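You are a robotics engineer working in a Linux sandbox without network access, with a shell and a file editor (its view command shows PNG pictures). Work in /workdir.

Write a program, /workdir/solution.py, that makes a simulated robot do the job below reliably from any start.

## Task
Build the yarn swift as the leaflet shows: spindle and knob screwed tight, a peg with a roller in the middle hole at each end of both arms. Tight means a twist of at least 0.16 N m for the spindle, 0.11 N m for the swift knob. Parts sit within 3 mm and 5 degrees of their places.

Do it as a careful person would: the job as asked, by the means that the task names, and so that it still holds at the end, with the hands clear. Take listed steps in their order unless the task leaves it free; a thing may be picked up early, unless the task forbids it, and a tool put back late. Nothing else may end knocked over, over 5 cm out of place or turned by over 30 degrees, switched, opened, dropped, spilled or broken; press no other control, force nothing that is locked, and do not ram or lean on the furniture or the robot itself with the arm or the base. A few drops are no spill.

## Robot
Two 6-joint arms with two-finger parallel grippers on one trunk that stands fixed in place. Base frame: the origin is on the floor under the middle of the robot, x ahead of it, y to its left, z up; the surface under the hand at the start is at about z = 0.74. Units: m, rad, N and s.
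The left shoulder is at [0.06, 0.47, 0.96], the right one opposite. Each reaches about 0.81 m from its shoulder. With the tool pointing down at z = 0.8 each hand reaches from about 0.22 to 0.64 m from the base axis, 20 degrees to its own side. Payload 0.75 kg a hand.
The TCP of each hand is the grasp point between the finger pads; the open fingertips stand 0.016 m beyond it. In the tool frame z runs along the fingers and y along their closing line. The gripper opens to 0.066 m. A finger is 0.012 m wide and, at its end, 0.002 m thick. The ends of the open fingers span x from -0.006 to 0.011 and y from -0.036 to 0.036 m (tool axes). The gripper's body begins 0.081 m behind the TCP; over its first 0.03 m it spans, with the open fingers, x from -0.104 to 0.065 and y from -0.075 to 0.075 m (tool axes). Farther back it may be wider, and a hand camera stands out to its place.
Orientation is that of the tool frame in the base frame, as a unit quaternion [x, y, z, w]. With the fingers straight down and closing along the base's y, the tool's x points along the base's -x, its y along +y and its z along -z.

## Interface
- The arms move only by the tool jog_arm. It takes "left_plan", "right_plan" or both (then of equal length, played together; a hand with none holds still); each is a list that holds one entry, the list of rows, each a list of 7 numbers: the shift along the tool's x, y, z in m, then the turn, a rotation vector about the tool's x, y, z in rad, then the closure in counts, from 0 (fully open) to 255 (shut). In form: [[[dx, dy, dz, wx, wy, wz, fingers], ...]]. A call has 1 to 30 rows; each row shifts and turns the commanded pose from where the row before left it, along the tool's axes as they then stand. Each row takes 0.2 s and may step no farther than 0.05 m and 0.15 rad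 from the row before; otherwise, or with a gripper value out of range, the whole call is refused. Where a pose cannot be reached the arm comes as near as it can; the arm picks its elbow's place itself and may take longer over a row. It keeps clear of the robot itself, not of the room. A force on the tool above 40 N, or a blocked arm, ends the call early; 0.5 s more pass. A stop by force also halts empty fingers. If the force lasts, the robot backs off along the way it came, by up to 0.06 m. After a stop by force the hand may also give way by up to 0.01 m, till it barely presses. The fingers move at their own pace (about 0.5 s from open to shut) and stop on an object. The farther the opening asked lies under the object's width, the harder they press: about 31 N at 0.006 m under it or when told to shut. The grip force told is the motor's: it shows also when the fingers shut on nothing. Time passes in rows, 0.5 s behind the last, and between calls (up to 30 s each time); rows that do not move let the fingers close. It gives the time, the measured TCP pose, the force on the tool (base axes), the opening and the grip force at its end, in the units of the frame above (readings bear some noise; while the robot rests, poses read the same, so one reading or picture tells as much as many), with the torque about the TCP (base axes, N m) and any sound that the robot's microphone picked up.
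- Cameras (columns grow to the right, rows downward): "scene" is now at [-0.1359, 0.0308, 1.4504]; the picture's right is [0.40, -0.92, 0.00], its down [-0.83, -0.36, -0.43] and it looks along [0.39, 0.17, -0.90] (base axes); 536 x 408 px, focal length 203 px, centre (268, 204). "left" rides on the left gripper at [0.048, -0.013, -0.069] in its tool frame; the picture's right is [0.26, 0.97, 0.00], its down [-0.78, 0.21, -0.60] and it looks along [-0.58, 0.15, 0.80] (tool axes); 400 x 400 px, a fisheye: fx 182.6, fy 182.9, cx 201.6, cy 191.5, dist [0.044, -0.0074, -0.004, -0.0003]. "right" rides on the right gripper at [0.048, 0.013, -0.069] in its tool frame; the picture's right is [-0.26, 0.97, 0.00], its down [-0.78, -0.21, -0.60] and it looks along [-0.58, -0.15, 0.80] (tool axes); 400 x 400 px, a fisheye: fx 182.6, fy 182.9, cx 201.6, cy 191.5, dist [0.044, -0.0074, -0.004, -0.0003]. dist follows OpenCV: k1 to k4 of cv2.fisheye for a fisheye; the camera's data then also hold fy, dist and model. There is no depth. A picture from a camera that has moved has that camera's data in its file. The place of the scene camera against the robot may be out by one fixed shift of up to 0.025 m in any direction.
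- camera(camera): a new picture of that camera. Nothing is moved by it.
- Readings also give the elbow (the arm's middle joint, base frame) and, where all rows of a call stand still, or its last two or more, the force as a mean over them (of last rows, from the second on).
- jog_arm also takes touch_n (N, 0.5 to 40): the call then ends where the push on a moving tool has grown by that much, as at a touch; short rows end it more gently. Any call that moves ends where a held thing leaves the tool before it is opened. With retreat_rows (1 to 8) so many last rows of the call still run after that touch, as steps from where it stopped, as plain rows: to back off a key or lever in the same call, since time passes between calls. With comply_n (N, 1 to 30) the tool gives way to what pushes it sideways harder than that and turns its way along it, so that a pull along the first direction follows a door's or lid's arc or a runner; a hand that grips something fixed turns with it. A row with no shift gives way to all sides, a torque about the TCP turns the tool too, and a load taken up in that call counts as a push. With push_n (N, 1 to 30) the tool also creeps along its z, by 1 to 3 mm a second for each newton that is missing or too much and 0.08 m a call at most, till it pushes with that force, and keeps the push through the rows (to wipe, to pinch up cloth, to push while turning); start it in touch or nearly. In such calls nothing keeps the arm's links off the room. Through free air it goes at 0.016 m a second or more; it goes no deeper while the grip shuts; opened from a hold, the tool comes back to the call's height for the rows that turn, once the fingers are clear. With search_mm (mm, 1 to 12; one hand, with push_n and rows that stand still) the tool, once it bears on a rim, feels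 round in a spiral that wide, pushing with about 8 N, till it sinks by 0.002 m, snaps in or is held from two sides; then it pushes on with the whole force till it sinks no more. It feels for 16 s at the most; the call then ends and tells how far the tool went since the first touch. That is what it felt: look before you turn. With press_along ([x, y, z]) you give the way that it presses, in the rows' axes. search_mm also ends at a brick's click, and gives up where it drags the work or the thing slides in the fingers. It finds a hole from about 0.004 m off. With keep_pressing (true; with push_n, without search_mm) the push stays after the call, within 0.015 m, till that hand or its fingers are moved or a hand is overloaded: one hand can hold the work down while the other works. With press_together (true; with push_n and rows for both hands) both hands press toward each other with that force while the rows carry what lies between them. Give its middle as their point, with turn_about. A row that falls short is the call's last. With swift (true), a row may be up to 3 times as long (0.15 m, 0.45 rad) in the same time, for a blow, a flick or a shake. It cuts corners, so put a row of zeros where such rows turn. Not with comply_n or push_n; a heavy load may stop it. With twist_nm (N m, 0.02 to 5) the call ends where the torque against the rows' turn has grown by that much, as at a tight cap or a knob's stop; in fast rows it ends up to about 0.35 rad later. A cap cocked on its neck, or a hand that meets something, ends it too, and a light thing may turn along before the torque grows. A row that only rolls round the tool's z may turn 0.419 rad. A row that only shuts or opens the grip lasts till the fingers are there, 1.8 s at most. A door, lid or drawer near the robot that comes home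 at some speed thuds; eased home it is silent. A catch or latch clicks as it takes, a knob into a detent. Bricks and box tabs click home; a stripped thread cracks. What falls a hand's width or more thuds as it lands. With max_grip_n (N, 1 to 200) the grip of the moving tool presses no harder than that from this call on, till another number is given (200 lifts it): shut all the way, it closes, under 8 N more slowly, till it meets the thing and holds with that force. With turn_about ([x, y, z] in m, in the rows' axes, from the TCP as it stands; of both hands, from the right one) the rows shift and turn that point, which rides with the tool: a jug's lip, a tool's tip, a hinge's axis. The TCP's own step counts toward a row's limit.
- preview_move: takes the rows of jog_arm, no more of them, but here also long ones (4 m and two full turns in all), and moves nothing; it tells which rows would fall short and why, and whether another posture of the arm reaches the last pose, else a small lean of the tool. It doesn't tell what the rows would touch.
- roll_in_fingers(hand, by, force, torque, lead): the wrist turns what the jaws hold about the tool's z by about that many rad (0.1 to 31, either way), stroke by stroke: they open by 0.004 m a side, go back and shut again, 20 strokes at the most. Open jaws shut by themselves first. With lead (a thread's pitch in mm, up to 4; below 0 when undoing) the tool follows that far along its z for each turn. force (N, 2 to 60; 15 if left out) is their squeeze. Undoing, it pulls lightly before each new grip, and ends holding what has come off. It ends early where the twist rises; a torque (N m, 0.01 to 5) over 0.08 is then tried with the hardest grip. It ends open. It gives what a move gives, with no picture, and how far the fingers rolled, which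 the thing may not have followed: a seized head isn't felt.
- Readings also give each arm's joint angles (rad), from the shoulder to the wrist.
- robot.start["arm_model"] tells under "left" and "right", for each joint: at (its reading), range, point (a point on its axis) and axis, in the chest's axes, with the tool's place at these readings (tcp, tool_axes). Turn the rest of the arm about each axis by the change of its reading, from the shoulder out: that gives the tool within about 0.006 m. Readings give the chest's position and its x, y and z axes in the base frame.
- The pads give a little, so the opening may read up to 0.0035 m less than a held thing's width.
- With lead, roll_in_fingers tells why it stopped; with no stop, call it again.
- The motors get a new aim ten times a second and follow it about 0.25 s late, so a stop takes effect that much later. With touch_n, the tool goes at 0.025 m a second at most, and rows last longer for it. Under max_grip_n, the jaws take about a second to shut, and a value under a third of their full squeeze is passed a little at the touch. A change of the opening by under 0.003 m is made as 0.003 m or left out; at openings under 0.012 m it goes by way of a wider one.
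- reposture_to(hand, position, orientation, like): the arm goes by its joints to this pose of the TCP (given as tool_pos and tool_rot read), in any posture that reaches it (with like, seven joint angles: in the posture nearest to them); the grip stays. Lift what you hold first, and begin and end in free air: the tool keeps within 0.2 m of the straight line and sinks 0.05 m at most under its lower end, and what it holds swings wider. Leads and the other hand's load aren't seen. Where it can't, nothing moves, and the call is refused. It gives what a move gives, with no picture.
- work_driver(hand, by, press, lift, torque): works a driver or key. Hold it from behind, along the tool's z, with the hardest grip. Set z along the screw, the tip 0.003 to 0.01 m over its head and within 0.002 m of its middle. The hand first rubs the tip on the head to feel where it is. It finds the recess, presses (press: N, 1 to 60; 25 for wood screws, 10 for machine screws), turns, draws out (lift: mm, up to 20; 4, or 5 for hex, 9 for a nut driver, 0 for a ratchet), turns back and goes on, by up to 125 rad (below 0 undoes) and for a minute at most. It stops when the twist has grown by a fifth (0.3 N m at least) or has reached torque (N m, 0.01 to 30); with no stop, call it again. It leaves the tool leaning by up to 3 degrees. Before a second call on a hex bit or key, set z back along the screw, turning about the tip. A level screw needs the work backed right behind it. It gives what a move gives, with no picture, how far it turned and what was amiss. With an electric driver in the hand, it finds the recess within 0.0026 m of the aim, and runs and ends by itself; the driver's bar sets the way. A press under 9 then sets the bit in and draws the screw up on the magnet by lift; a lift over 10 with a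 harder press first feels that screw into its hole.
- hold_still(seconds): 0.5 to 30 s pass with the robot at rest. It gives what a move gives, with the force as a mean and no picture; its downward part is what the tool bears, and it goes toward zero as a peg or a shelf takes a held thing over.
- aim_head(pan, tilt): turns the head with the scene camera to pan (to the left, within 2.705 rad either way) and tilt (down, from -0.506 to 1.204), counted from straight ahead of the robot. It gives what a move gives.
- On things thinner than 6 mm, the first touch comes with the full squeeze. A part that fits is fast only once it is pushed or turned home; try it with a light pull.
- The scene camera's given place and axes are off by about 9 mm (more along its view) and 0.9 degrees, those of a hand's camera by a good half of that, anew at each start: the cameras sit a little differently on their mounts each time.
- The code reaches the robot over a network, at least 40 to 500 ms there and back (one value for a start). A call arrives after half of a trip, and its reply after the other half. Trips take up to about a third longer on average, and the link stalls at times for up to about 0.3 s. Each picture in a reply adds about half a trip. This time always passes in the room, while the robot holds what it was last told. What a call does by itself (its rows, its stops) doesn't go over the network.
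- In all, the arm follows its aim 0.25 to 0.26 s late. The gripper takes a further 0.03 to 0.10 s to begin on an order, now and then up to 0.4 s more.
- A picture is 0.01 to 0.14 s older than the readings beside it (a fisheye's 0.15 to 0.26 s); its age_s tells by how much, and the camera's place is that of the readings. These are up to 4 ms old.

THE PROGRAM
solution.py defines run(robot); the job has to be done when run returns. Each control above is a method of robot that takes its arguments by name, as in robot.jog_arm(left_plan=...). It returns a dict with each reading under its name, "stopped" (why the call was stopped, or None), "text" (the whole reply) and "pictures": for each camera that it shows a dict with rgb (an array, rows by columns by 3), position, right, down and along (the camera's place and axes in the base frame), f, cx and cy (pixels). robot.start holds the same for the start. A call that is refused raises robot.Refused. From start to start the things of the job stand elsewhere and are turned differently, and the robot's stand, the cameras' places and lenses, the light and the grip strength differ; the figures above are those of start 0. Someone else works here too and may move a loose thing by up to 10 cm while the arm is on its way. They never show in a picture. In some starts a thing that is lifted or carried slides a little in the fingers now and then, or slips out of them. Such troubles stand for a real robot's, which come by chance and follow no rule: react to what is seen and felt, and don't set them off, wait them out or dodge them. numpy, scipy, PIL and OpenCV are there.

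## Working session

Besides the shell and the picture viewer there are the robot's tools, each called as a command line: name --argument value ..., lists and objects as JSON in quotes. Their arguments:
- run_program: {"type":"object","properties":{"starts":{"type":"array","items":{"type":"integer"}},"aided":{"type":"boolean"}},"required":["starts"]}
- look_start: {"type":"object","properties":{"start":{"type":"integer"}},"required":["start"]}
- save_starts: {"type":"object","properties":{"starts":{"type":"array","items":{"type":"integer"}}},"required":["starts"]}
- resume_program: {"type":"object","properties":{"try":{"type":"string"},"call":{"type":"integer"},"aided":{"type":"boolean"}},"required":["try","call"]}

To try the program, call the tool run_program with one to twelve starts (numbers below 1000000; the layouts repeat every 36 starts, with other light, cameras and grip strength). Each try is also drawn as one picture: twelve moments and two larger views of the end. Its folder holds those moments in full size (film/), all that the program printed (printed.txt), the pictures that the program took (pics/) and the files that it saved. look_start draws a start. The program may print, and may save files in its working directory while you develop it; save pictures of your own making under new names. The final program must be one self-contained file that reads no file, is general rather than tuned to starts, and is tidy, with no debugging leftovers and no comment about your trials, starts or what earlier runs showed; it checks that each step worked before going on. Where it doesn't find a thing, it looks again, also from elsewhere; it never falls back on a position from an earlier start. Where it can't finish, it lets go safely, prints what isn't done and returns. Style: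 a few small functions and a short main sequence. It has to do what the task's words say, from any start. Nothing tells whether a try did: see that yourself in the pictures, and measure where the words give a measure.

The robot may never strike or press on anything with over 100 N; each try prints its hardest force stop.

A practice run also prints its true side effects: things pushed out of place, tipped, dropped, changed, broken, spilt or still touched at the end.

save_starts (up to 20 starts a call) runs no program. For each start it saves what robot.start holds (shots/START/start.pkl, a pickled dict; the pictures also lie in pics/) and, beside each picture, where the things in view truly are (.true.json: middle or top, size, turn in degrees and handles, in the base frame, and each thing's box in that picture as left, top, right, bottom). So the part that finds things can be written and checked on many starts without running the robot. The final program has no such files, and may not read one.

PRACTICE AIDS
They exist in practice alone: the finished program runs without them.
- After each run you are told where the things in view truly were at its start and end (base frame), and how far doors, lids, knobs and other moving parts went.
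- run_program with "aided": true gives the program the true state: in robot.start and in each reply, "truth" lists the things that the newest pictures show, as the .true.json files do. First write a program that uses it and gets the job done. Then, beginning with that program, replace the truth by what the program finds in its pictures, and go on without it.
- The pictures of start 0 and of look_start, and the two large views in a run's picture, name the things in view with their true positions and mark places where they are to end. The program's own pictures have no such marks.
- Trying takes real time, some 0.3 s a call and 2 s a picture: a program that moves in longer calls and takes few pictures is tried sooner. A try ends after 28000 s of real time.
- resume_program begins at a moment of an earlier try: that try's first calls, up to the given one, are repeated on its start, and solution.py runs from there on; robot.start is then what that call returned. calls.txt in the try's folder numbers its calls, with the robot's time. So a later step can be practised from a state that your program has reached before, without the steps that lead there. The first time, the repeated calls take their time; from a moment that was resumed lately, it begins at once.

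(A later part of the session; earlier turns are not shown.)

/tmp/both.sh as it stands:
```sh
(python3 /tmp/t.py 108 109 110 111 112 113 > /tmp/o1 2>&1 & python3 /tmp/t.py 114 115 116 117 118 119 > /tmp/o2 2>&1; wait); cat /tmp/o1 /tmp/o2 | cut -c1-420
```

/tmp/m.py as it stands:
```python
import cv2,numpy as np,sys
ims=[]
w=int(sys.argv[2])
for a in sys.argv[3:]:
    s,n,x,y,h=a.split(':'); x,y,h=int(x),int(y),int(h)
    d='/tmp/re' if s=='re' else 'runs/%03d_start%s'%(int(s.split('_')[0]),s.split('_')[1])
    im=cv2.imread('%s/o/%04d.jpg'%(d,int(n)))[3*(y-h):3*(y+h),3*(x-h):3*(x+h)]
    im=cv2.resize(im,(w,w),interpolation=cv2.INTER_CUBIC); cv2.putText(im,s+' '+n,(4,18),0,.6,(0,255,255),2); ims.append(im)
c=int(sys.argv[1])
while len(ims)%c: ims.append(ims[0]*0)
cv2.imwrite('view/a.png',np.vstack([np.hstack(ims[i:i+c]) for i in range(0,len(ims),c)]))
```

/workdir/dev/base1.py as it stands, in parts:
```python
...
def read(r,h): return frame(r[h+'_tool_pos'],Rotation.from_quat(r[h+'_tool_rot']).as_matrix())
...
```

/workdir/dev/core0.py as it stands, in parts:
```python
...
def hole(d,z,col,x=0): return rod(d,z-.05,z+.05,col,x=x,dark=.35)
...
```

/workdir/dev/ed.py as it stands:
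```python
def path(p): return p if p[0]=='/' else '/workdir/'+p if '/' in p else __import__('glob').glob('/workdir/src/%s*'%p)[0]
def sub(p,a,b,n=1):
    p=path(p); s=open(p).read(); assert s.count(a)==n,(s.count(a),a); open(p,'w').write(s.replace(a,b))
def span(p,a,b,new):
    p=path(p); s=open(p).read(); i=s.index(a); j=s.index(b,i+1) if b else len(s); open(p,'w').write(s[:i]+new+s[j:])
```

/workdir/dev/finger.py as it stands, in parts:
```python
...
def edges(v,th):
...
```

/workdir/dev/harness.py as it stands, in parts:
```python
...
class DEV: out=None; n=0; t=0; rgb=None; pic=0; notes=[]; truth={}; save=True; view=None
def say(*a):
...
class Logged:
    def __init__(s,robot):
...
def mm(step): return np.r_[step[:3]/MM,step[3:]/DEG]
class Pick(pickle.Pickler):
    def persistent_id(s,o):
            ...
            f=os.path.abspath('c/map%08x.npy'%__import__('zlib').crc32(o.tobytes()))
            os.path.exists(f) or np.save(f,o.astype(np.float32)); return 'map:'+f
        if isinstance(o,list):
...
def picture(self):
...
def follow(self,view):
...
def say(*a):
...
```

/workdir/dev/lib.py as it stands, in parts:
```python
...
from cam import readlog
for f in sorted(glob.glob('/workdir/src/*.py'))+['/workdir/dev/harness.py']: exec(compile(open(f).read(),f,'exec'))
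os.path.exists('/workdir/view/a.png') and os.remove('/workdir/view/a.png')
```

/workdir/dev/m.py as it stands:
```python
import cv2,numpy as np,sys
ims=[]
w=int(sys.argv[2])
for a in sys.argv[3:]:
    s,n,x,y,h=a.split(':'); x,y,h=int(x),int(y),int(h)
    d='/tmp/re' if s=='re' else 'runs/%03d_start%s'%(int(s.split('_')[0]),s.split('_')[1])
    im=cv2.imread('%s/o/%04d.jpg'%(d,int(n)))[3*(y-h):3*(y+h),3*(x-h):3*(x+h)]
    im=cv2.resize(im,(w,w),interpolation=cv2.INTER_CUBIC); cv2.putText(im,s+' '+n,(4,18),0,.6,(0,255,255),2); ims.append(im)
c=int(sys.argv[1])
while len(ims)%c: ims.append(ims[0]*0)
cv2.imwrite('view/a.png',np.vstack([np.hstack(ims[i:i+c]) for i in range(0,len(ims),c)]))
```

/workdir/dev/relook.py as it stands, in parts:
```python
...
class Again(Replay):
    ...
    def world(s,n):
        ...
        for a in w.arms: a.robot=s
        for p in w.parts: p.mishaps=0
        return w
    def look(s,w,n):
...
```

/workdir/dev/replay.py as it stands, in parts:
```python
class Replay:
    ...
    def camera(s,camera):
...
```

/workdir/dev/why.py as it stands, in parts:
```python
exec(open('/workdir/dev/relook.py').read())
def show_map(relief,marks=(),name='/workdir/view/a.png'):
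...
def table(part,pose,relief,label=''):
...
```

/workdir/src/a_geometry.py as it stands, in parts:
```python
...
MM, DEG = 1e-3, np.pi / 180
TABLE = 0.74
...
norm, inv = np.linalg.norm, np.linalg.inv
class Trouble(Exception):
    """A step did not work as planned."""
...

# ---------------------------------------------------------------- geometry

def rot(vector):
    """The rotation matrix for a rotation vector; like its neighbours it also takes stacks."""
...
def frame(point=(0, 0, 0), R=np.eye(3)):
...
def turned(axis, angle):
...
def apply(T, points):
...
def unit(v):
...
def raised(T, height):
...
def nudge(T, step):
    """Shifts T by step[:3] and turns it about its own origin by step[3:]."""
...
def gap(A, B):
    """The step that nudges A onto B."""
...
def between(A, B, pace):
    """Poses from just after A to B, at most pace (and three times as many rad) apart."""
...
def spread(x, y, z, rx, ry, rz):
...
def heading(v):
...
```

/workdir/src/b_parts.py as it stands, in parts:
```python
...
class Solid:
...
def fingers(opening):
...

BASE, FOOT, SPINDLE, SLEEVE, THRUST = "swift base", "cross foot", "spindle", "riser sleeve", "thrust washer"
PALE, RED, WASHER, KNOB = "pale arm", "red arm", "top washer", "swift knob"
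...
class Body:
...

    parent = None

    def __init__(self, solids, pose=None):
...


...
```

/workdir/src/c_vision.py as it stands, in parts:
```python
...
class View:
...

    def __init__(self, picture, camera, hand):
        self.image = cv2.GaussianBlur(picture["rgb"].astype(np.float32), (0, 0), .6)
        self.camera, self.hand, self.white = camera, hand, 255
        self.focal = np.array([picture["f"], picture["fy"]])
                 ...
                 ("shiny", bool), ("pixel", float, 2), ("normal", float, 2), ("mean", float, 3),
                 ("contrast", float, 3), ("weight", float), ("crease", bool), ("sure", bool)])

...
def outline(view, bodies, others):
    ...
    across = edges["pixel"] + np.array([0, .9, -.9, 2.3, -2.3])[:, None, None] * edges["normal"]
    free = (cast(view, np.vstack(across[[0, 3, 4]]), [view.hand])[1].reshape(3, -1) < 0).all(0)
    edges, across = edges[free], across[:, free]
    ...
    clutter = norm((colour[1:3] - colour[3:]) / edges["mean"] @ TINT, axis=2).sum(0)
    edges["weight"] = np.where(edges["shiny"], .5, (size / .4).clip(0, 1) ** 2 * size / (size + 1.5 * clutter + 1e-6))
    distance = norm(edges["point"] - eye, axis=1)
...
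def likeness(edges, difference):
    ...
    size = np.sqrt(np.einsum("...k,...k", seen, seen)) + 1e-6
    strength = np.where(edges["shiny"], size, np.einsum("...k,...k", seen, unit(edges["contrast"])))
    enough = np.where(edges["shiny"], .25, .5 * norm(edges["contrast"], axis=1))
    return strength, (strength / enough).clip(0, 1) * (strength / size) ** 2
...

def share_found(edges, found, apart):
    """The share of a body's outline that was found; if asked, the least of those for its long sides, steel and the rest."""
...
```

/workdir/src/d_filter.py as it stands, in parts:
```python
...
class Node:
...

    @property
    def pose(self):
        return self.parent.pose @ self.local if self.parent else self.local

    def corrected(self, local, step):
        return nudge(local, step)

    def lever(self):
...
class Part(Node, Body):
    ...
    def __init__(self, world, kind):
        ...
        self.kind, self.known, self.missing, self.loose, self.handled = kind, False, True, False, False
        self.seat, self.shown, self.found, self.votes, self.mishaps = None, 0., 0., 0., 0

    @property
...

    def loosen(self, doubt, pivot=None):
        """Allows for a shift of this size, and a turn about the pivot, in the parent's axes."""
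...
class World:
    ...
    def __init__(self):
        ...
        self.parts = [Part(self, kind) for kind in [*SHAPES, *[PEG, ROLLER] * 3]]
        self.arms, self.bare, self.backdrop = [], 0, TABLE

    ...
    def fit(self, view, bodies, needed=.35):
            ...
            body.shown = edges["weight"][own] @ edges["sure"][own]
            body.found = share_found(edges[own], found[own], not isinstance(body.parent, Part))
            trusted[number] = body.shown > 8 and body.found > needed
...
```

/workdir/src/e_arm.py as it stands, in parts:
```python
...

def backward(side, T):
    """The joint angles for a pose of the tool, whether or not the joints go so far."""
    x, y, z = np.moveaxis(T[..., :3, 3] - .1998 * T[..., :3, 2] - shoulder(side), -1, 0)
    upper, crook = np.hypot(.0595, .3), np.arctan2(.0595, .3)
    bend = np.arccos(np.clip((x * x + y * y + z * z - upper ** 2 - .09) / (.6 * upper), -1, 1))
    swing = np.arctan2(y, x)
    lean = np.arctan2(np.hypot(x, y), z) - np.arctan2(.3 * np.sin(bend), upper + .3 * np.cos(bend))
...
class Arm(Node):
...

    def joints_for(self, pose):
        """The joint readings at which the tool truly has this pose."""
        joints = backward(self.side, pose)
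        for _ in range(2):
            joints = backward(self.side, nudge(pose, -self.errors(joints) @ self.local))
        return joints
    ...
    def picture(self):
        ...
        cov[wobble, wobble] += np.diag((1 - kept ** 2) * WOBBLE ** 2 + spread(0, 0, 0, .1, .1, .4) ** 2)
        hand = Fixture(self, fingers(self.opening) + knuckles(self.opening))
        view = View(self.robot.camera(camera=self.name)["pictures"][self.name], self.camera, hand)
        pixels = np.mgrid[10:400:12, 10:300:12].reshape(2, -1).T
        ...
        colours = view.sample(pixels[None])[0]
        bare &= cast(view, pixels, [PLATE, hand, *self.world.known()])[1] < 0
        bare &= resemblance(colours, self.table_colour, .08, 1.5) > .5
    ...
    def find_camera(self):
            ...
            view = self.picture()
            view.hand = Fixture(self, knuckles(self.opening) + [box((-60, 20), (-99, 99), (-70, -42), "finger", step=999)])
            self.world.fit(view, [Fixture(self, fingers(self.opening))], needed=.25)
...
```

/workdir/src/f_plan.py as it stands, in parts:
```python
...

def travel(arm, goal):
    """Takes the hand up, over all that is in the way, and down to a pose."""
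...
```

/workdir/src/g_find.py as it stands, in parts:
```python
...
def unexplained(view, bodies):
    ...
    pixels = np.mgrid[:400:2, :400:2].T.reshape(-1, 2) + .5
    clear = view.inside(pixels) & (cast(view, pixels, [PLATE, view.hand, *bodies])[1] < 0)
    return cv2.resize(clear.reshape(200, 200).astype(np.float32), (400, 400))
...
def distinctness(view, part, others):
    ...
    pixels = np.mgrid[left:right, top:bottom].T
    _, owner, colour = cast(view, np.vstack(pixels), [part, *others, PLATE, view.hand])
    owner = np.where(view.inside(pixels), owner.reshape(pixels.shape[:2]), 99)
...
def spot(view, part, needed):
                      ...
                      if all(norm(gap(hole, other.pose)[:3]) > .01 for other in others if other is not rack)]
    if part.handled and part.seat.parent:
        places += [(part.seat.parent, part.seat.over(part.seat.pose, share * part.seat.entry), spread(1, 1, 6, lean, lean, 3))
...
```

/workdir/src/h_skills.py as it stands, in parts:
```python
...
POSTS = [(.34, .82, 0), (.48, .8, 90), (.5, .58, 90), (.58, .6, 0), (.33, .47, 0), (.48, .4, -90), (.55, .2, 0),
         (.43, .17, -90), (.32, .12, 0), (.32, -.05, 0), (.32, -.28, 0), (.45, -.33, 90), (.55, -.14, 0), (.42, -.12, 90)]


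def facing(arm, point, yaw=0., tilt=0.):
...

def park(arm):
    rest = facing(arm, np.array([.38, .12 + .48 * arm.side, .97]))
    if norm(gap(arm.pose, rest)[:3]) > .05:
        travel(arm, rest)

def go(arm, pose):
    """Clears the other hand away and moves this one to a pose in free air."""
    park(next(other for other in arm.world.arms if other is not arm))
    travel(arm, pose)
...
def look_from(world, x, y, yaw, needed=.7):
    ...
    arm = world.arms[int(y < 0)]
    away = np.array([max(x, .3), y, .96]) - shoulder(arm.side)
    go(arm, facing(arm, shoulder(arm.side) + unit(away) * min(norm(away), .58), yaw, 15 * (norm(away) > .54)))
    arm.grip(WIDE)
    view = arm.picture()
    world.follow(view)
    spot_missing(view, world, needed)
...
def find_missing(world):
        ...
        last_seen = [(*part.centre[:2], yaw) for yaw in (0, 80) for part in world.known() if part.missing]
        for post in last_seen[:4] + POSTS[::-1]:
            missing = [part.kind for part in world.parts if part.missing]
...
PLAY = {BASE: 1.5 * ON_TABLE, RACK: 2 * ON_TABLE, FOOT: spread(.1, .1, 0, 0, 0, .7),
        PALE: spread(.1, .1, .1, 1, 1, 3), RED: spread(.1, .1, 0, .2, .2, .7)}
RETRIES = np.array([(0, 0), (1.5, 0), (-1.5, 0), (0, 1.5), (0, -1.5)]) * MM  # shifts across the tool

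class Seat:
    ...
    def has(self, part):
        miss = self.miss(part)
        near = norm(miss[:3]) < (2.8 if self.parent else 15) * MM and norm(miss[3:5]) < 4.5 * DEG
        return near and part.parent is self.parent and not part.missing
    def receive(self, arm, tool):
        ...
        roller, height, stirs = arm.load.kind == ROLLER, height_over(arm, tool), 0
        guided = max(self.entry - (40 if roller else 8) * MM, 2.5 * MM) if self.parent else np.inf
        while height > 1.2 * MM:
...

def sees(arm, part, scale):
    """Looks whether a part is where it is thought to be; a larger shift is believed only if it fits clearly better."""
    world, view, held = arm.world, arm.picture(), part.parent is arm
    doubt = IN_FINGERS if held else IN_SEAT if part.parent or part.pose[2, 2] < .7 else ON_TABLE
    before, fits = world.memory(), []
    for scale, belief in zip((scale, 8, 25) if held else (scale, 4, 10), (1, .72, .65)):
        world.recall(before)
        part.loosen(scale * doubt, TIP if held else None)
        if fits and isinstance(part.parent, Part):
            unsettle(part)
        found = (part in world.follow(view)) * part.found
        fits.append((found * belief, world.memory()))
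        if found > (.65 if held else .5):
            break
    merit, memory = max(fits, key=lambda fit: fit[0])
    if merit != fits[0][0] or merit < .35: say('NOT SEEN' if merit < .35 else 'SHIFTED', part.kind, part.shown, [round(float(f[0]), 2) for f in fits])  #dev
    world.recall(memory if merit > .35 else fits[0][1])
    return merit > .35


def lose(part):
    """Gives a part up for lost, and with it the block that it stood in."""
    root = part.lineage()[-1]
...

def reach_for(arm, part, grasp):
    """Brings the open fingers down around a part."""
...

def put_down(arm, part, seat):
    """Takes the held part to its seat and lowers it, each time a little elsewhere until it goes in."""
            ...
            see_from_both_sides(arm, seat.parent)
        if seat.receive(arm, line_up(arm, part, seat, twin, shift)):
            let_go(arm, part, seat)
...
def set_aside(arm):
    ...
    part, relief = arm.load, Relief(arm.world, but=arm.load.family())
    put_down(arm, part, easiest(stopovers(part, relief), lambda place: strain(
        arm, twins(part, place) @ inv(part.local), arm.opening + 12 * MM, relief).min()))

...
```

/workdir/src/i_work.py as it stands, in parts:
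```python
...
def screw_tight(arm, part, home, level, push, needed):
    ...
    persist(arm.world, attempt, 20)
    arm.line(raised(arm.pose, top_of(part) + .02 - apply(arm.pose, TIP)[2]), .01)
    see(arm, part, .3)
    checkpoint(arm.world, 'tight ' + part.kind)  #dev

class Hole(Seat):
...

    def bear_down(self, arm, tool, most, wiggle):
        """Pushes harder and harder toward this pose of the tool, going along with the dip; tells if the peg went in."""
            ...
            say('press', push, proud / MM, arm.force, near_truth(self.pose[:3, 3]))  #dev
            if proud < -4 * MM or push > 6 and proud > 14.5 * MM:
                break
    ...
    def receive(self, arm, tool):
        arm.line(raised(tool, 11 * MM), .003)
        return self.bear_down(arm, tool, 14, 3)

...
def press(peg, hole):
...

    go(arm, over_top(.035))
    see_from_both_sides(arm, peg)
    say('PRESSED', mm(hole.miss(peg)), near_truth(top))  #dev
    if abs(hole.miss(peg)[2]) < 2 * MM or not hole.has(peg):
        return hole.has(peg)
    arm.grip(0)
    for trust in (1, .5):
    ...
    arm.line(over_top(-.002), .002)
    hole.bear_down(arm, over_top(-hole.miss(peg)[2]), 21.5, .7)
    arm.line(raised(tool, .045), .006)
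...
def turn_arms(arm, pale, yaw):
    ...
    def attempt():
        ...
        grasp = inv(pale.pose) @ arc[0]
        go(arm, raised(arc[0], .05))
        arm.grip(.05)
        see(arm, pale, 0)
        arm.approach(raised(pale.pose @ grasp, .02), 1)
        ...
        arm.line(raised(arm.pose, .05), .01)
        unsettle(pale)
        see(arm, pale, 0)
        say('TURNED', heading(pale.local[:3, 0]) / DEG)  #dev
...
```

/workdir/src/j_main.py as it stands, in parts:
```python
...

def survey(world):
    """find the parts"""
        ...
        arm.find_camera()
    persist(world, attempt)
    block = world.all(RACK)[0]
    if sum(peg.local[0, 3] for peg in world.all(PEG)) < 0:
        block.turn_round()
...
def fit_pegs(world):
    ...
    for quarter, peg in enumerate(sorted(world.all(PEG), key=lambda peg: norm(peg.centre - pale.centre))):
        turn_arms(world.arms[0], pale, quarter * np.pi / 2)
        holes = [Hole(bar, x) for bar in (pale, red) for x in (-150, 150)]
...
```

View /workdir/view/a.png

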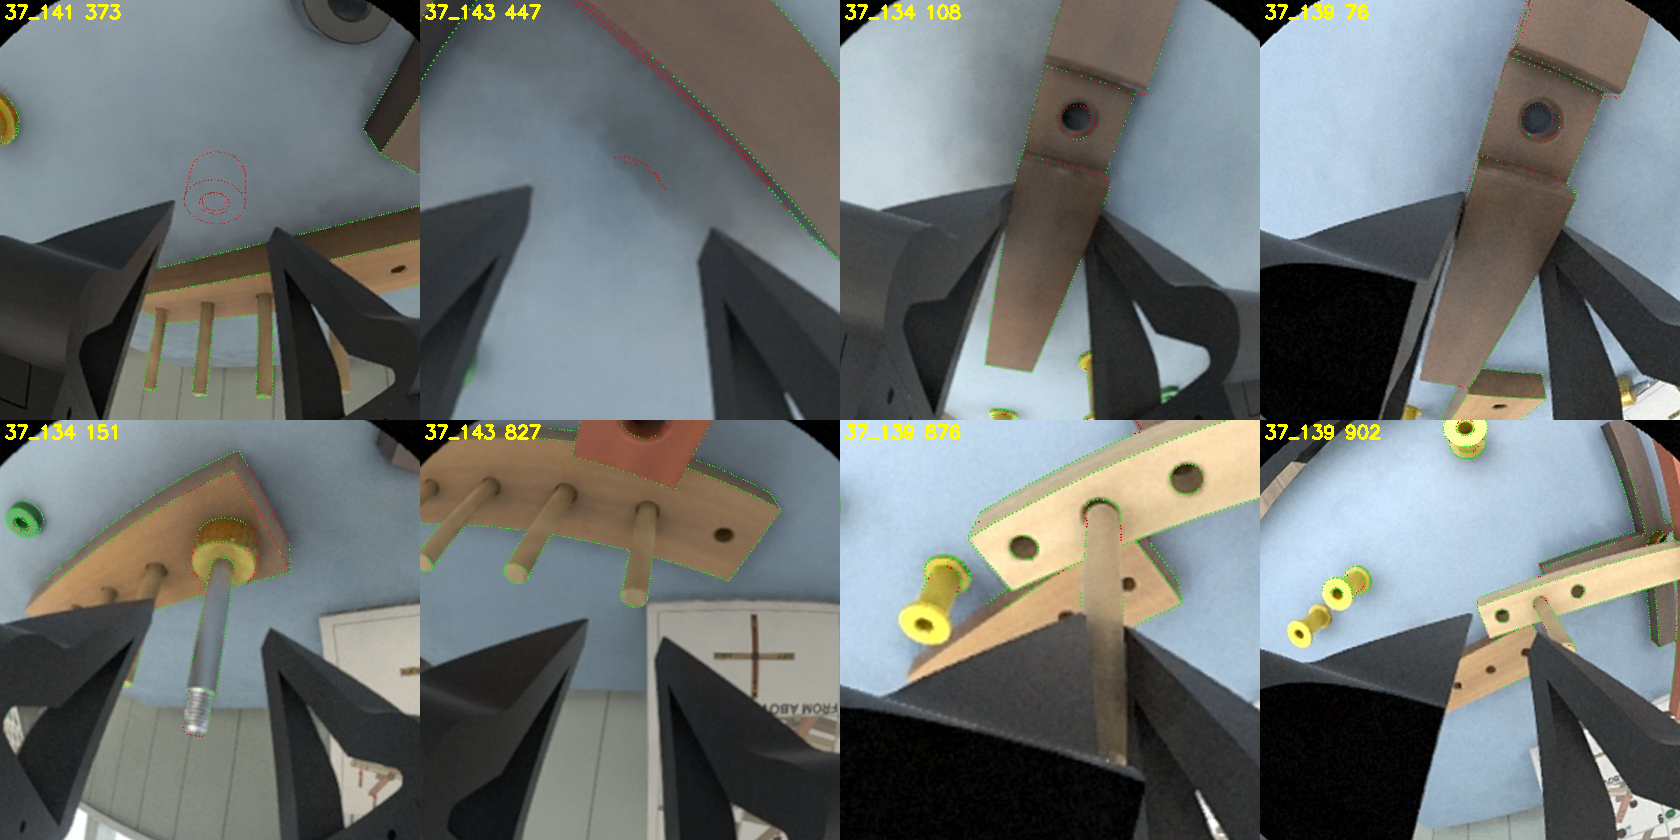

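```bash
cd /workdir && cat > /tmp/e.py <<'EOF'
exec(open('/workdir/dev/ed.py').read())
# --- vision: both hands are masked; edges before unknown things take any contrast
sub('c_','''    def __init__(self, picture, camera, hand):''','''    def __init__(self, picture, camera, hands):''')
sub('c_','self.camera, self.hand, self.white = camera, hand, 255','self.camera, self.hands, self.white = camera, hands, 255')
sub('c_','''("contrast", float, 3), ("weight", float), ("crease", bool), ("sure", bool)])''','''("contrast", float, 3), ("weight", float), ("crease", bool), ("sure", bool), ("vague", bool)])''')
sub('c_','[view.hand])','view.hands)')
sub('c_','''    edges["weight"] = np.where(edges["shiny"], .5,''','''    before_table = view.camera.world.table[tuple(cells(view.on_plane(edges["pixel"], TABLE)).T[::-1])]
    edges["vague"] = edges["shiny"] | (owner[3:] < 0).any(0) & ~before_table  # there, any contrast will do
    edges["weight"] = np.where(edges["vague"], .5,''')
sub('c_','strength = np.where(edges["shiny"], size,','strength = np.where(edges["vague"], size,')
sub('c_','enough = np.where(edges["shiny"], .25,','enough = np.where(edges["vague"], .25,')
span('c_','def share_found','\n\n\n','''def share_found(body, edges, found):
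    """The share of a body's outline that was found; the least one, where single kinds of edges could mislead."""
    weight = edges["weight"] * edges["sure"] * ~edges["crease"]
    sorts = [edges["long"], ~edges["long"], edges["shiny"] & body.missing] * (not isinstance(body.parent, Body))
    sorts = [weight * sort for sort in sorts if weight @ sort > 10] or [weight]
    return min(sort @ (found * (1 + .5 * edges["shiny"])) / max(sort.sum(), 1e-6) for sort in sorts)''')
sub('b_','''    parent = None
''','''    parent, missing = None, False
''')
sub('b_','''BASE, FOOT, SPINDLE, SLEEVE''','''PALM = box((-104, 65), (-75, 75), (-240, -66), "finger", step=999)
BASE, FOOT, SPINDLE, SLEEVE''')
sub('d_','share_found(edges[own], found[own], not isinstance(body.parent, Part))','share_found(body, edges[own], found[own])')
sub('d_','self.arms, self.bare, self.backdrop = [], 0, TABLE','self.arms, self.bare, self.backdrop, self.table = [], 0, TABLE, np.ones(GRID, bool)')
sub('d_','''        self.seat, self.shown, self.found, self.votes, self.mishaps = None, 0., 0., 0., 0
''','''        self.seat, self.built_in, self.shown, self.found, self.votes, self.mishaps = None, False, 0., 0., 0., 0
''')
sub('d_','''    def loosen(self''','''    def build_in(self, height):
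        """Takes the part to be centred and level on its parent from now on."""
        local = frame(height * Z) @ turned(Z, heading(self.local[:3, 0]))
        self.put(self.parent, self.parent.pose @ local, spread(.2, .2, .1, .1, .1, 1.5))
        self.built_in = True

    def loosen(self''')
sub('e_','''    @property
    def pose(self):
        return nudge(self.reading''','''    @property
    def other(self):
        return next(arm for arm in self.world.arms if arm is not self)

    @property
    def pose(self):
        return nudge(self.reading''')
sub('e_','''        hand = Fixture(self, fingers(self.opening) + knuckles(self.opening))
        view = View(self.robot.camera(camera=self.name)["pictures"][self.name], self.camera, hand)''',
'''        hands = [Fixture(arm, fingers(arm.opening) + knuckles(arm.opening) + [PALM] * (arm is not self)) for arm in self.world.arms]
        view = View(self.robot.camera(camera=self.name)["pictures"][self.name], self.camera, hands)''')
sub('e_','[PLATE, hand, *self.world.known()]','[PLATE, *hands, *self.world.known()]')
sub('e_','''view.hand = Fixture(self, knuckles(self.opening) + [box((-60, 20), (-99, 99), (-70, -42), "finger", step=999)])''','''view.hands = [Fixture(self, knuckles(self.opening) + [box((-60, 20), (-99, 99), (-70, -42), "finger", step=999)])]''')
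sub('g_','[PLATE, view.hand, *bodies]','[PLATE, *view.hands, *bodies]')
sub('g_','[part, *others, PLATE, view.hand]','[part, *others, PLATE, *view.hands]')
sub('g_','park(next(other for other in arm.world.arms if other is not arm))','park(arm.other)')
# --- rising at full reach draws the hand in
sub('e_','''def backward(side, T):
    """The joint angles for a pose of the tool, whether or not the joints go so far."""''','''def backward(side, T, elbow=0.):
    """The joint angles for a pose of the tool, drawn in as far as it takes to keep the elbow bent by so much."""''')
sub('e_','''/ (.6 * upper), -1, 1))
''','''/ (.6 * upper), -1, 1)).clip(elbow - crook)
''')
sub('e_','''    def joints_for(self, pose):
        """The joint readings at which the tool truly has this pose."""
        joints = backward(self.side, pose)
        for _ in range(2):
            joints = backward(self.side, nudge(pose, -self.errors(joints) @ self.local))''','''    def joints_for(self, pose, elbow=0.):
        """The joint readings at which the tool truly has this pose, whether or not the joints go so far."""
        joints = backward(self.side, pose, elbow)
        for _ in range(2):
            joints = backward(self.side, nudge(pose, -self.errors(joints) @ self.local), elbow)''')
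span('f_','def travel','# ------','''def travel(arm, goal, obstacles=()):
    """Takes the hand up, over all that is in the way, and down to a pose."""
    load, start = arm.load, arm.pose
    relief = Relief(arm.world, load.family() if load else (), obstacles)
    points = np.vstack([HOUSING, finger_points(arm.opening)[::4]])
    if load:
        points = np.vstack([points, apply(load.local, lattice(load.low, load.high, .03))])
    elbow = np.clip(min(arm.joints[2], arm.joints_for(goal)[2]), LOWEST[2], .7)
    unsure = any(part.missing for part in arm.world.parts)
    for level, bow in itertools.product(np.arange(.9 if unsure else .78, 1.1, .02), (0, -.06, .06, -.12)):
        tops = [raised(pose, max(0, level - pose[2, 3])) for pose in (start, goal)]
        first, last = arm.joints_for(np.array(tops), elbow).clip(LOWEST, HIGHEST)
        middle = backward(arm.side, frame(bow * X) @ forward(arm.side, (first + last) / 2)[0], elbow)
        share = np.linspace(0, 1, int(max(abs(last - first).max() / .12, norm(gap(*tops)[:3]) / .03)) + 2)[:, None]
        across = (first + share * (last - first) + share * (1 - share) * (4 * middle - 2 * (first + last))).clip(LOWEST, HIGHEST)
        if relief.room(apply(arm.pose_at(across), points), .02).min() > .018:
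            up, down = (arm.joints_for(between(*ends, .025), elbow) for ends in ((start, tops[0]), (tops[1], goal)))
            return arm.run(np.vstack([up, across[1:], down]).clip(LOWEST, HIGHEST))
    raise Trouble("no free way for the hand")


''')
# --- skills
sub('h_','''PALE: spread(.1, .1, .1, 1, 1, 3), RED''','''PALE: spread(.1, .1, 0, .4, .4, 3), RED''')
sub('h_','''RETRIES = ''','''ENGAGED = {FOOT: 18, ROLLER: 40}  # mm past its entry from which a part slides home by itself, if not 8
RETRIES = ''')
sub('h_','''        near = norm(miss[:3]) < (2.8 if self.parent else 15) * MM and norm(miss[3:5]) < 4.5 * DEG''','''        near = norm(miss[:3] / (3, 3, 5)) < (1 if self.parent else 5) * MM and norm(miss[3:5]) < 6 * DEG''')
sub('h_','(40 if roller else 8) * MM','ENGAGED.get(arm.load.kind, 8) * MM')
span('h_','def sees','def lose','''def sees(arm, part, scale):
    """Looks whether a part is where it is thought to be; a larger shift is believed only if it fits clearly better."""
    world, view, held = arm.world, arm.picture(), part.parent in arm.world.arms
    doubt = IN_FINGERS if held else IN_SEAT * (not part.built_in) if part.parent or part.pose[2, 2] < .7 else ON_TABLE
    witnesses = [other for other in part.lineage() if other is part or other.kind == RACK]
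    before, fits = world.memory(), []
    for more, belief in zip((0, 8, 25) if held else (0, 4, 10), (1, .72, .65)):
        world.recall(before)
        part.loosen((scale + more) * doubt, TIP if held else None)
        if more and isinstance(part.parent, Part):
            unsettle(part, more / 4)
        found = max([other.found for other in world.follow(view) if other in witnesses], default=0)
        fits.append((found * belief, world.memory()))
        if found > (.65 if held else .5):
            break
    merit, memory = max(fits, key=lambda fit: fit[0])
    if merit != fits[0][0] or merit < .35: say('NOT SEEN' if merit < .35 else 'SHIFTED', part.kind, part.shown, [round(float(f[0]), 2) for f in fits])  #dev
    world.recall(memory if merit > .35 else fits[0][1])
    return merit > .35


''')
sub('h_','''def reach_for(''','''def watch(arm, part):
    """Looks from the side at what the other hand holds, whose own camera hardly sees it tip in the fingers."""
    world, holder = arm.world, arm.other.pose
    corners = apply(holder, np.vstack([HOUSING, TIP])) / MM + 30 * np.array([X, Y, -X, -Y])[:, None]
    hand = Body([Solid(np.vstack(corners), "finger", step=999)], np.eye(4))
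    posts, cost = [], []
    for distance, swing, tilt in itertools.product((.18, .22, .26, .3), (0, -.35, .35, -.7, .7), (20, 35, 50)):
        bearing = heading(part.centre - shoulder(arm.side)) + swing
        sight = rot(bearing * Z) @ X
        posts.append(facing(arm, np.r_[(part.centre - distance * sight)[:2], .97], bearing / DEG, tilt))
        cost.append(10 * distance - 3 * abs(sight @ holder[:3, 1]))
    cost += strain(arm, np.array(posts), WIDE, Relief(world, more=[hand]))
    if not arm.load and cost.min() < 4:
        travel(arm, posts[cost.argmin()], [hand])
        arm.grip(WIDE)
        before = world.memory()
        if not sees(arm, part, 12):
            world.recall(before)
        say('WATCHED', cost.min(), np.unravel_index(cost.argmin(), (4, 5, 3)), part.shown, part.found, mm(gap(before[1][world.nodes.index(part)]['local'], part.local)))  #dev
        park(arm, [hand])


def reach_for(''')
sub('g_','''def park(arm):''','''def park(arm, obstacles=()):''')
sub('g_','''        travel(arm, rest)''','''        travel(arm, rest, obstacles)''')
span('h_','def put_down','        if seat.receive','''def placings(part, seat, relief):
    """The strain of putting a held part on its seat, for each twin pose."""
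    tools = twins(part, seat.pose) @ inv(part.local)
    return strain(part.parent, raised(tools, 0 if seat.parent else .005), part.parent.opening + 12 * MM, relief)


def put_down(arm, part, seat):
    """Takes the held part to its seat and lowers it, each time a little elsewhere until it goes in."""
    cost = placings(part, seat, Relief(arm.world, but=part.family()))
    if cost.min() >= NEVER:
        raise Trouble(f"the {part.kind} cannot be put in place as it is held")
    twin = inv(seat.pose) @ twins(part, seat.pose)[cost.argmin()]
    go(arm, seat.over(seat.pose @ twin @ inv(part.local), seat.entry + .035))
    for shift in RETRIES:
        if seat.parent and part.kind in (SPINDLE, PEG, ROLLER):
            sees(arm, part, 1)
            watch(arm.other, part)
        if seat.parent and part.kind == ROLLER:  # from straight above, it hides its peg
            seat.parent.loosen(spread(0, 0, 0, .7, .7, 0))
            see_from_both_sides(arm, seat.parent)
''')
sub('h_','''    put_down(arm, part, easiest(stopovers(part, relief), lambda place: strain(
        arm, twins(part, place) @ inv(part.local), arm.opening + 12 * MM, relief).min()))''','''    put_down(arm, part, easiest(stopovers(part, relief), lambda place: placings(part, Seat(None, place), relief).min()))''')
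# --- work
sub('i_','''    arm.line(raised(arm.pose, top_of(part) + .02 - apply(arm.pose, TIP)[2]), .01)
''','''    arm.line(raised(arm.pose, top_of(part) + .02 - apply(arm.pose, TIP)[2]), .01)
    part.build_in(home * MM)
''')
sub('i_','def bear_down(self, arm, tool, most, wiggle):','def bear_down(self, arm, tool, most, wiggle, beyond):')
sub('i_','if proud < -4 * MM or push','if proud < -beyond or push')
sub('i_','self.bear_down(arm, tool, 14, 3)','self.bear_down(arm, tool, most=14, wiggle=3, beyond=4 * MM)')
sub('i_','hole.bear_down(arm, over_top(-hole.miss(peg)[2]), 21.5, .7)','hole.bear_down(arm, over_top(-hole.miss(peg)[2]), most=21.5, wiggle=.7, beyond=peg.mishaps * MM)')
sub('i_','''    go(arm, over_top(.035))
    see_from_both_sides(arm, peg)''','''    go(arm, over_top(.035))
    arm.grip(WIDE)
    see_from_both_sides(arm, peg)''')
sub('i_','''    if abs(hole.miss(peg)[2]) < 2 * MM or not hole.has(peg):
        return hole.has(peg)
''','''    if hole.miss(peg)[2] < 2.2 * MM or not hole.has(peg):
        return hole.has(peg)
    peg.mishaps += 1
''')
# --- main
sub('j_','''    persist(world, attempt)
    block =''','''    persist(world, attempt)
    world.table = world.backdrop < TABLE + MM
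    block =''')
sub('j_','''def survey(world):''','''def stack(part, seat):
    bring(part, seat)
    part.build_in(seat.local[2, 3])


def survey(world):''')
for k in ('foot','sleeve','thrust','pale','red','washer'): sub('j_','bring(%s, Seat('%k,'stack(%s, Seat('%k)
sub('j_','''        turn_arms(world.arms[0], pale, quarter * np.pi / 2)''','''        turn_arms(world.arms[0], pale, -quarter * np.pi / 2)''',2)
sub('i_','''        go(arm, raised(arc[0], .05))
        arm.grip(.05)
        see(arm, pale, 0)''','''        bar = pale if abs(grasp[0, 3]) > abs(grasp[1, 3]) else arm.world.all(RED)[0]
        go(arm, raised(arc[0], .05))
        arm.grip(.05)
        see(arm, bar, 0)''')
sub('i_','''        unsettle(pale)
        see(arm, pale, 0)''','''        unsettle(pale)
        see(arm, bar, 0)''')
sub('g_','if part.handled and part.seat.parent:','if part.handled and part.seat.parent and not part.built_in:')
sub('dev/relook.py','for p in w.parts: p.mishaps=0','''for p in w.parts: p.mishaps=0; p.built_in=getattr(p,'built_in',False)
        w.table=w.table>0 if hasattr(w,'table') else w.backdrop<TABLE+MM''')
sub('dev/harness.py',"os.path.exists(f) or np.save(f,o.astype(np.float32))","os.path.exists(f) or np.save(f,o if o.dtype==bool else o.astype(np.float32))")
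EOF
python3 /tmp/e.py && grep -n "view.hand\b" -r src dev/*.py; cat > /tmp/a.py <<'EOF'
exec(open('/workdir/dev/why.py').read())
for run,n,kind in (('037_start143',887,PEG),('037_start141',885,PEG),('037_start141',165,SPINDLE),('037_start133',142,SPINDLE),('037_start139',876,PEG)):
    A=Again(run); w=A.world(n-1); t=time.process_time(); A.look(w,n); print(run,n,round(time.process_time()-t,2),[(p.kind[:6],round(p.shown),round(float(p.found),2)) for p in w.known() if p.shown>8])
EOF
python3 /tmp/a.py; cat dev/finder.py dev/both.sh
```

```text
exec(open('/workdir/dev/relook.py').read())
DEV.save=bool(os.environ.get('S'))
OUT=[]
def say(*a):
    if a[0]=='VOTES': V.append(sum(a[1]))
    if a[0]=='SPOT': OUT.append((DEV.n,)+a[1:])
short=lambda k: k.split()[0] if k in(PALE,RED,THRUST) else k.split()[-1]
def views_of(s):
    if s<120: return survey_views('/workdir/runs/030_start%d'%s)
    r=Replay(sorted(glob.glob('/workdir/runs/*_start%d'%s))[0]); world=World(); L,R=Arm(world,r,'left'),Arm(world,r,'right')
    for A in (L,R): A.find_camera()
    def views():
        for i in range(r.i+1,45):
            n,kw,rep=r.log[i]
            if n=='camera' and kw['camera']!='scene':
                for B in (L,R): B.take_in(r.log[i-1][2])
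                yield i,(L if kw['camera']=='left' else R)
    return world,views()
for s in map(int,sys.argv[1:]):
    world,views=views_of(s); OUT.clear(); V=[]; t0=time.process_time(); Q=[]
    for i,A in views:
        view=_picture(A); DEV.notes=[]; _follow(world,view)
        spot_missing(view,world,.7); tell_feet_apart(view,world); i<53 and map_table(view,world)
        sp=world.all(SPINDLE)[0]
        if sp.known and sp.shown>20: Q.append('%.2f'%sp.found)
    E={}
    for p in world.known():
        ts=[p.centre-t['centre'] for t in ALLT[s%36] if t['name']==p.kind]
        if ts and (len(ts)==4 or p.kind not in(PEG,ROLLER)): E[p]=min(ts,key=norm)/MM
    m=np.median(list(E.values()),0); sp=world.all(SPINDLE)[0]
    t=[t for t in ALLT[s%36] if t['name']==SPINDLE]
    ang='%.0f'%np.degrees(np.arccos(np.clip(true_pose(t[0])[:3,2]@sp.pose[:3,2],-1,1))) if t and sp.known else '-'
    false=[(o[0],short(o[1])) for o in OUT if o[-1] and min(norm(p.centre/MM-o[5]) for p in world.parts if p.kind==o[1] or {p.kind,o[1]}=={BASE,FOOT})>35]
    print('==',s,'cpu %.0f'%(time.process_time()-t0),'missing',*[short(p.kind) for p in world.parts if p.missing],'| odd',*[(short(p.kind),e.round()) for p,e in E.items() if norm(e-m)>12],'| false',*false,'| votes',V[-1],'| spindle',ang,*Q[:7],flush=True)
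    if os.environ.get('K'):
        for o in OUT:
            if os.environ['K'] in o[1]: print('   ',o[0],o[2],'%.0f %.2f'%o[3:5],o[5],o[6],bool(o[7]))
    pickle.dump([o[:-1]+(bool(o[-1]),) for o in OUT],open('/tmp/out%d.pkl'%s,'wb'))
    with open('/workdir/dev/w/%d.pkl'%(s%36),'wb') as f:
        for A in world.arms: A.robot=None
        Pick(f,1).dump(world)
# both.sh script args...: runs a script on two cores
s=$1; shift; a=(); b=(); i=0; for x in "$@"; do if ((i++ < $#/2)); then a+=($x); else b+=($x); fi; done
(python3 /workdir/dev/$s.py "${a[@]}" > /tmp/o1 2>&1 & python3 /workdir/dev/$s.py "${b[@]}" > /tmp/o2 2>&1; wait); cat /tmp/o1 /tmp/o2 | cut -c1-${W:-300}Traceback (most recent call last):
  File "/tmp/e.py", line 52, in <module>
    sub('g_','park(next(other for other in arm.world.arms if other is not arm))','park(arm.other)')
    ~~~^^^^^^^^^^^^^^^^^^^^^^^^^^^^^^^^^^^^^^^^^^^^^^^^^^^^^^^^^^^^^^^^^^^^^^^^^^^^^^^^^^^^^^^^^^^^
  File "<string>", line 3, in sub
AssertionError: (0, 'park(next(other for other in arm.world.arms if other is not arm))')
Traceback (most recent call last):
  File "/tmp/a.py", line 3, in <module>
    A=Again(run); w=A.world(n-1); t=time.process_time(); A.look(w,n); print(run,n,round(time.process_time()-t,2),[(p.kind[:6],round(p.shown),round(float(p.found),2)) for p in w.known() if p.shown>8])
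                                                         ~~~~~~^^^^^
  File "<string>", line 16, in look
  File "/workdir/dev/harness.py", line 74, in _look
    def _look(arm): arm.view=_picture(arm); return _follow(arm.world,arm.view)
                                                   ~~~~~~~^^^^^^^^^^^^^^^^^^^^
  File "/workdir/src/d_filter.py", line 175, in follow
    seen = [part for group in groups.values() if group for part in self.fit(view, group)]
                                                                   ~~~~~~~~^^^^^^^^^^^^^
  File "/workdir/src/d_filter.py", line 146, in fit
    edges = outline(view, bodies, others)
  File "/workdir/src/c_vision.py", line 138, in outline
    before_table = view.camera.world.table[tuple(cells(view.on_plane(edges["pixel"], TABLE)).T[::-1])]
                   ^^^^^^^^^^^^^^^^^^^^^^^
AttributeError: 'World' object has no attribute 'table'
```

```bash
cd /workdir && grep -n "^def park" src/*.py; (head -1 /tmp/e.py; tail -n +52 /tmp/e.py) | sed "s/sub('g_','park(next/sub('h_','park(next/; s/sub('g_','''def park/sub('h_','''def park/; s/sub('g_','''        travel(arm, rest)/sub('h_','''        travel(arm, rest)/" > /tmp/e2.py; python3 /tmp/e2.py && python3 /tmp/a.py
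```

```text
src/h_skills.py:14:def park(arm):
037_start143 887 0.11 [('pale a', 100, 0.68), ('wooden', 56, 0.89), ('peg bl', 148, 0.65), ('wooden', 44, 0.88)]
037_start141 885 0.2 [('cross ', 189, 0.99), ('red ar', 197, 0.98), ('peg bl', 148, 0.99), ('wooden', 13, 1.0), ('wooden', 42, 0.64), ('yarn r', 78, 0.91), ('wooden', 26, 1.0), ('yarn r', 155, 0.89)]
037_start141 165 0.1 [('spindl', 128, 0.28), ('yarn r', 69, 0.65)]
037_start133 142 0.2 [('swift ', 297, 0.36), ('cross ', 85, 0.65), ('spindl', 104, 0.91), ('riser ', 58, 0.98), ('peg bl', 25, 1.0), ('yarn r', 132, 0.85), ('yarn r', 23, 0.93)]
037_start139 876 0.22 [('cross ', 45, 0.78), ('swift ', 68, 1.0), ('pale a', 266, 0.97), ('red ar', 53, 0.94), ('peg bl', 68, 0.69), ('yarn r', 48, 0.9), ('wooden', 14, 0.46), ('yarn r', 109, 0.92)]
```

```bash
cd /workdir && cat >> dev/why.py <<'EOF'
def resee(run,n,kind,scale=0,k=0):
    A=Again(run); w=A.world(n-1); arm=w.arms[A.log[n][1]['camera']=='right']; A.i=n-1; part=w.all(kind)[k]
    r=sees(arm,part,scale); print(run,n,r,[(p.kind[:6],round(p.shown),round(float(p.found),2)) for p in w.known() if p.shown>8]); return w,part
EOF
cat > /tmp/a.py <<'EOF'
exec(open('/workdir/dev/why.py').read())
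w,p=resee('037_start141',165,SPINDLE); print(p.centre*1000,tilt(p))
w,p=resee('037_start133',142,SPINDLE,1)
A=Again('037_start142')
for n in (42,44,46,48,50):
    w=A.world(n-1); arm,_=A.look(w,n); sp=w.all(SPINDLE)[0]
    s=sightings(arm.view,sp,unexplained(arm.view,w.known(but=[sp])),.1); print(n,DEV.scores,[(apply(x,.05*Z)[:2]*1000).round() for x in s])
EOF
python3 /tmp/a.py; python3 dev/m.py 3 520 re:165:200:110:90 re:142:200:160:130 re:48:200:160:130
```

```text
037_start141 165 True [('spindl', 123, 0.6), ('yarn r', 70, 0.66)]
[655.3 174.7 752.5] 100.60079320431825
037_start133 142 True [('swift ', 297, 0.36), ('cross ', 85, 0.65), ('spindl', 104, 0.92), ('riser ', 60, 0.97), ('peg bl', 23, 1.0), ('yarn r', 137, 0.86), ('yarn r', 24, 0.93)]
42 [0.14, 0.14, 0.13] [array([ 565., -295.]), array([ 584., -287.]), array([ 611., -236.])]
44 [0.19, 0.19, 0.17] [array([208., -24.]), array([210., -22.]), array([ 201., -121.])]
46 [0.22, 0.21, 0.19] [array([ 201., -174.]), array([ 203., -177.]), array([ 205., -180.])]
48 [0.14, 0.13, 0.13] [array([ 719., -184.]), array([ 722., -184.]), array([ 691., -160.])]
50 [0.26, 0.26, 0.25] [array([ 193., -368.]), array([ 196., -323.]), array([ 191., -371.])]
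```

View /workdir/view/a.png

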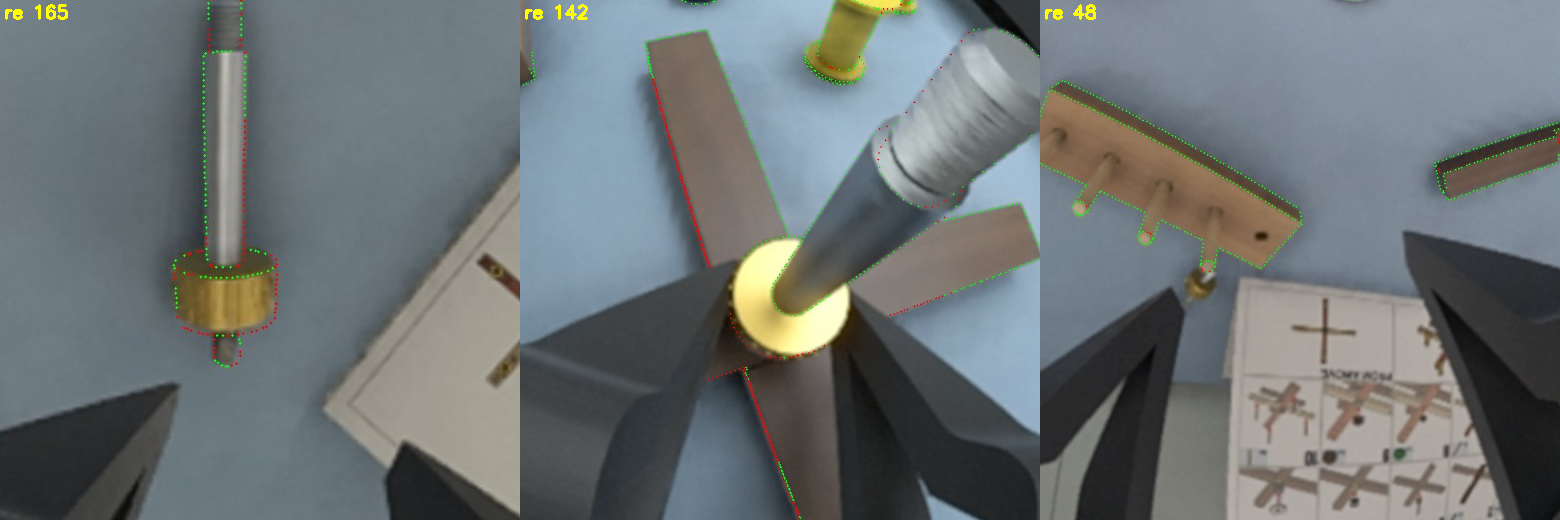

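```bash
cd /workdir && cat > /tmp/e.py <<'EOF'
exec(open('/workdir/dev/ed.py').read())
sub('h_','''(.55, -.14, 0), (.42, -.12, 90)]
''','''(.55, -.14, 0), (.42, -.12, 90)]
FAR_POSTS = [(.72, .7, -60), (.7, .15, -60), (.72, -.3, 20)]
''')
span('h_','''    away = np.array([max(x, .3)''','''    arm.grip(WIDE)''','''    away = np.array([max(x, .3), y, .96]) - shoulder(arm.side)
    poses = np.array([facing(arm, shoulder(arm.side) + unit(away) * reach, yaw, np.interp(reach, (.52, .72), (0, 45)))
                      for reach in min(norm(away), .7) - np.arange(0, .2, .02)])
    go(arm, poses[np.argmax(Relief(world).room(apply(poses, np.vstack([HOUSING, TIP])), .03) > .02)])
''')
sub('h_','last_seen[:4] + POSTS[::-1]','last_seen[:4] + POSTS[::-1] + FAR_POSTS')
EOF
python3 /tmp/e.py; cat > /tmp/a.py <<'EOF'
exec(open('/workdir/dev/why.py').read())
import re
def say(*a): print(*a)
for run in ('037_start132','037_start139','037_start141','036_start130'):
    A=Again(run); on=None
    for l in open(A.dir+'/log.txt'):
        if ' GRIP ' in l: on=any(k in l for k in (PEG,ROLLER,SPINDLE))
        if on and 'LINE UP' in l:
            on=False; n=int(l[1:].split()[0]); w=A.world(n-1); arm=next(a for a in w.arms if a.load)
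            if arm.load.centre[2]<.81 or not arm.load.seat.parent: continue
            ways=[]
            def fake(self,way,**k):
                ways.append(way); self.joints=way[-1]; self.reading=forward(self.side,way[-1])[0]; self.effect=self.errors(self.joints)
            Arm.run=fake; Arm.grip=lambda s,o:None; out=[]
            def sees(o,part,s):
                v=apply(inv(o.camera.pose),part.centre); out.append(('dist %.2f'%norm(v),(np.arctan2(v[:2],v[2])/DEG).round(),'side %.2f'%abs(unit(part.centre-o.camera.pose[:3,3])@arm.pose[:3,1]))); return True
            def say(*a): out.append((round(a[1],1),[int(x) for x in a[2]]))
            try: watch(arm.other,arm.load)
            except Trouble as e: out.append(e)
            P=np.vstack([HOUSING,finger_points(WIDE)[::5]]); from scipy.spatial import cKDTree
            d=[cKDTree(apply(arm.pose,P)).query(np.vstack(apply(arm.other.pose_at(way),P)))[0].min().round(3) for way in ways]
            print(run[-3:],n,arm.load.kind[-7:],arm.name,*out,*d)
EOF
python3 /tmp/a.py
```

```text
132 310 spindle left ('dist 0.30', array([15.,  1.]), 'side 0.65') (np.float64(-0.6), [0, 4, 0]) 0.13 0.13
132 989 den peg right ('dist 0.32', array([-12.,  13.]), 'side 0.93') (np.float64(-0.5), [1, 1, 0]) 0.066 0.066
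132 1048 den peg right ('dist 0.32', array([-6., 13.]), 'side 0.93') (np.float64(-0.5), [1, 2, 0]) 0.063 0.061
132 1182 den peg right ('dist 0.32', array([-5., 13.]), 'side 0.92') (np.float64(-0.5), [1, 2, 0]) 0.059 0.058
132 1244 den peg right ('dist 0.32', array([-6., 14.]), 'side 0.92') (np.float64(-0.5), [1, 2, 0]) 0.057 0.055
132 1288  roller right ('dist 0.31', array([-10.,  18.]), 'side 0.97') (np.float64(-0.5), [1, 0, 0]) 0.07 0.069
132 1336  roller right ('dist 0.30', array([-8., 20.]), 'side 0.96') (np.float64(-0.5), [1, 2, 0]) 0.055 0.053
132 1388  roller right ('dist 0.30', array([-8., 21.]), 'side 0.96') (np.float64(-0.5), [1, 2, 0]) 0.06 0.058
132 1438  roller right no free way for the hand
139 153 spindle left ('dist 0.38', array([15., -5.]), 'side 0.51') (np.float64(1.7), [2, 2, 1]) 0.231 0.231
139 766 den peg left ('dist 0.32', array([ 9., 11.]), 'side 0.94') (np.float64(-0.6), [1, 0, 0]) 0.077 0.077
139 816 den peg left ('dist 0.32', array([ 9., 11.]), 'side 0.93') (np.float64(-0.5), [1, 0, 0]) 0.069 0.069
139 870 den peg left ('dist 0.32', array([ 7., 13.]), 'side 0.92') (np.float64(-0.5), [1, 1, 0]) 0.052 0.052
139 958 den peg left ('dist 0.32', array([ 7., 13.]), 'side 0.93') (np.float64(-0.5), [1, 1, 0]) 0.056 0.056
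139 1013  roller left ('dist 0.30', array([10., 21.]), 'side 0.96') (np.float64(-0.5), [1, 1, 0]) 0.047 0.047
139 1060  roller left ('dist 0.34', array([11., 28.]), 'side 0.95') (np.float64(-0.1), [2, 3, 0]) 0.084 0.084
139 1119  roller left ('dist 0.30', array([ 9., 20.]), 'side 0.96') (np.float64(-0.5), [1, 1, 0]) 0.059 0.059
139 1173  roller left ('dist 0.30', array([10., 21.]), 'side 0.96') (np.float64(-0.5), [1, 1, 0]) 0.057 0.057
141 206 spindle left ('dist 0.30', array([0., 5.]), 'side 0.74') (np.float64(-0.4), [0, 3, 0]) 0.108 0.108
141 831 den peg left ('dist 0.31', array([ 9., 11.]), 'side 0.92') (np.float64(-0.5), [1, 0, 0]) 0.055 0.054
141 881 den peg right ('dist 0.31', array([-6., 15.]), 'side 0.93') (np.float64(-0.5), [1, 2, 0]) 0.073 0.074
130 138 spindle left ('dist 0.30', array([-3., -7.]), 'side 0.86') (np.float64(-0.4), [0, 1, 1]) 0.09 0.09
130 889 den peg left ('dist 0.34', array([16., 23.]), 'side 0.89') (np.float64(0.0), [2, 4, 0]) 0.085 0.085
130 939 den peg left ('dist 0.31', array([ 7., 14.]), 'side 0.93') (np.float64(-0.5), [1, 1, 0]) 0.07 0.07
130 993 den peg left ('dist 0.31', array([ 7., 15.]), 'side 0.93') (np.float64(-0.5), [1, 1, 0]) 0.069 0.069
130 1051 den peg right ('dist 0.34', array([-8., 26.]), 'side 0.88') (np.float64(0.1), [2, 4, 0]) 0.069 0.069
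130 1105  roller right no free way for the hand
130 1160  roller left ('dist 0.30', array([11., 20.]), 'side 0.96') (np.float64(-0.6), [1, 0, 0]) 0.067 0.067
130 1209  roller left ('dist 0.30', array([10., 24.]), 'side 0.97') (np.float64(-0.5), [1, 1, 0]) 0.061 0.061
130 1262  roller left ('dist 0.30', array([10., 23.]), 'side 0.96') (np.float64(-0.5), [1, 1, 0]) 0.05 0.05
```

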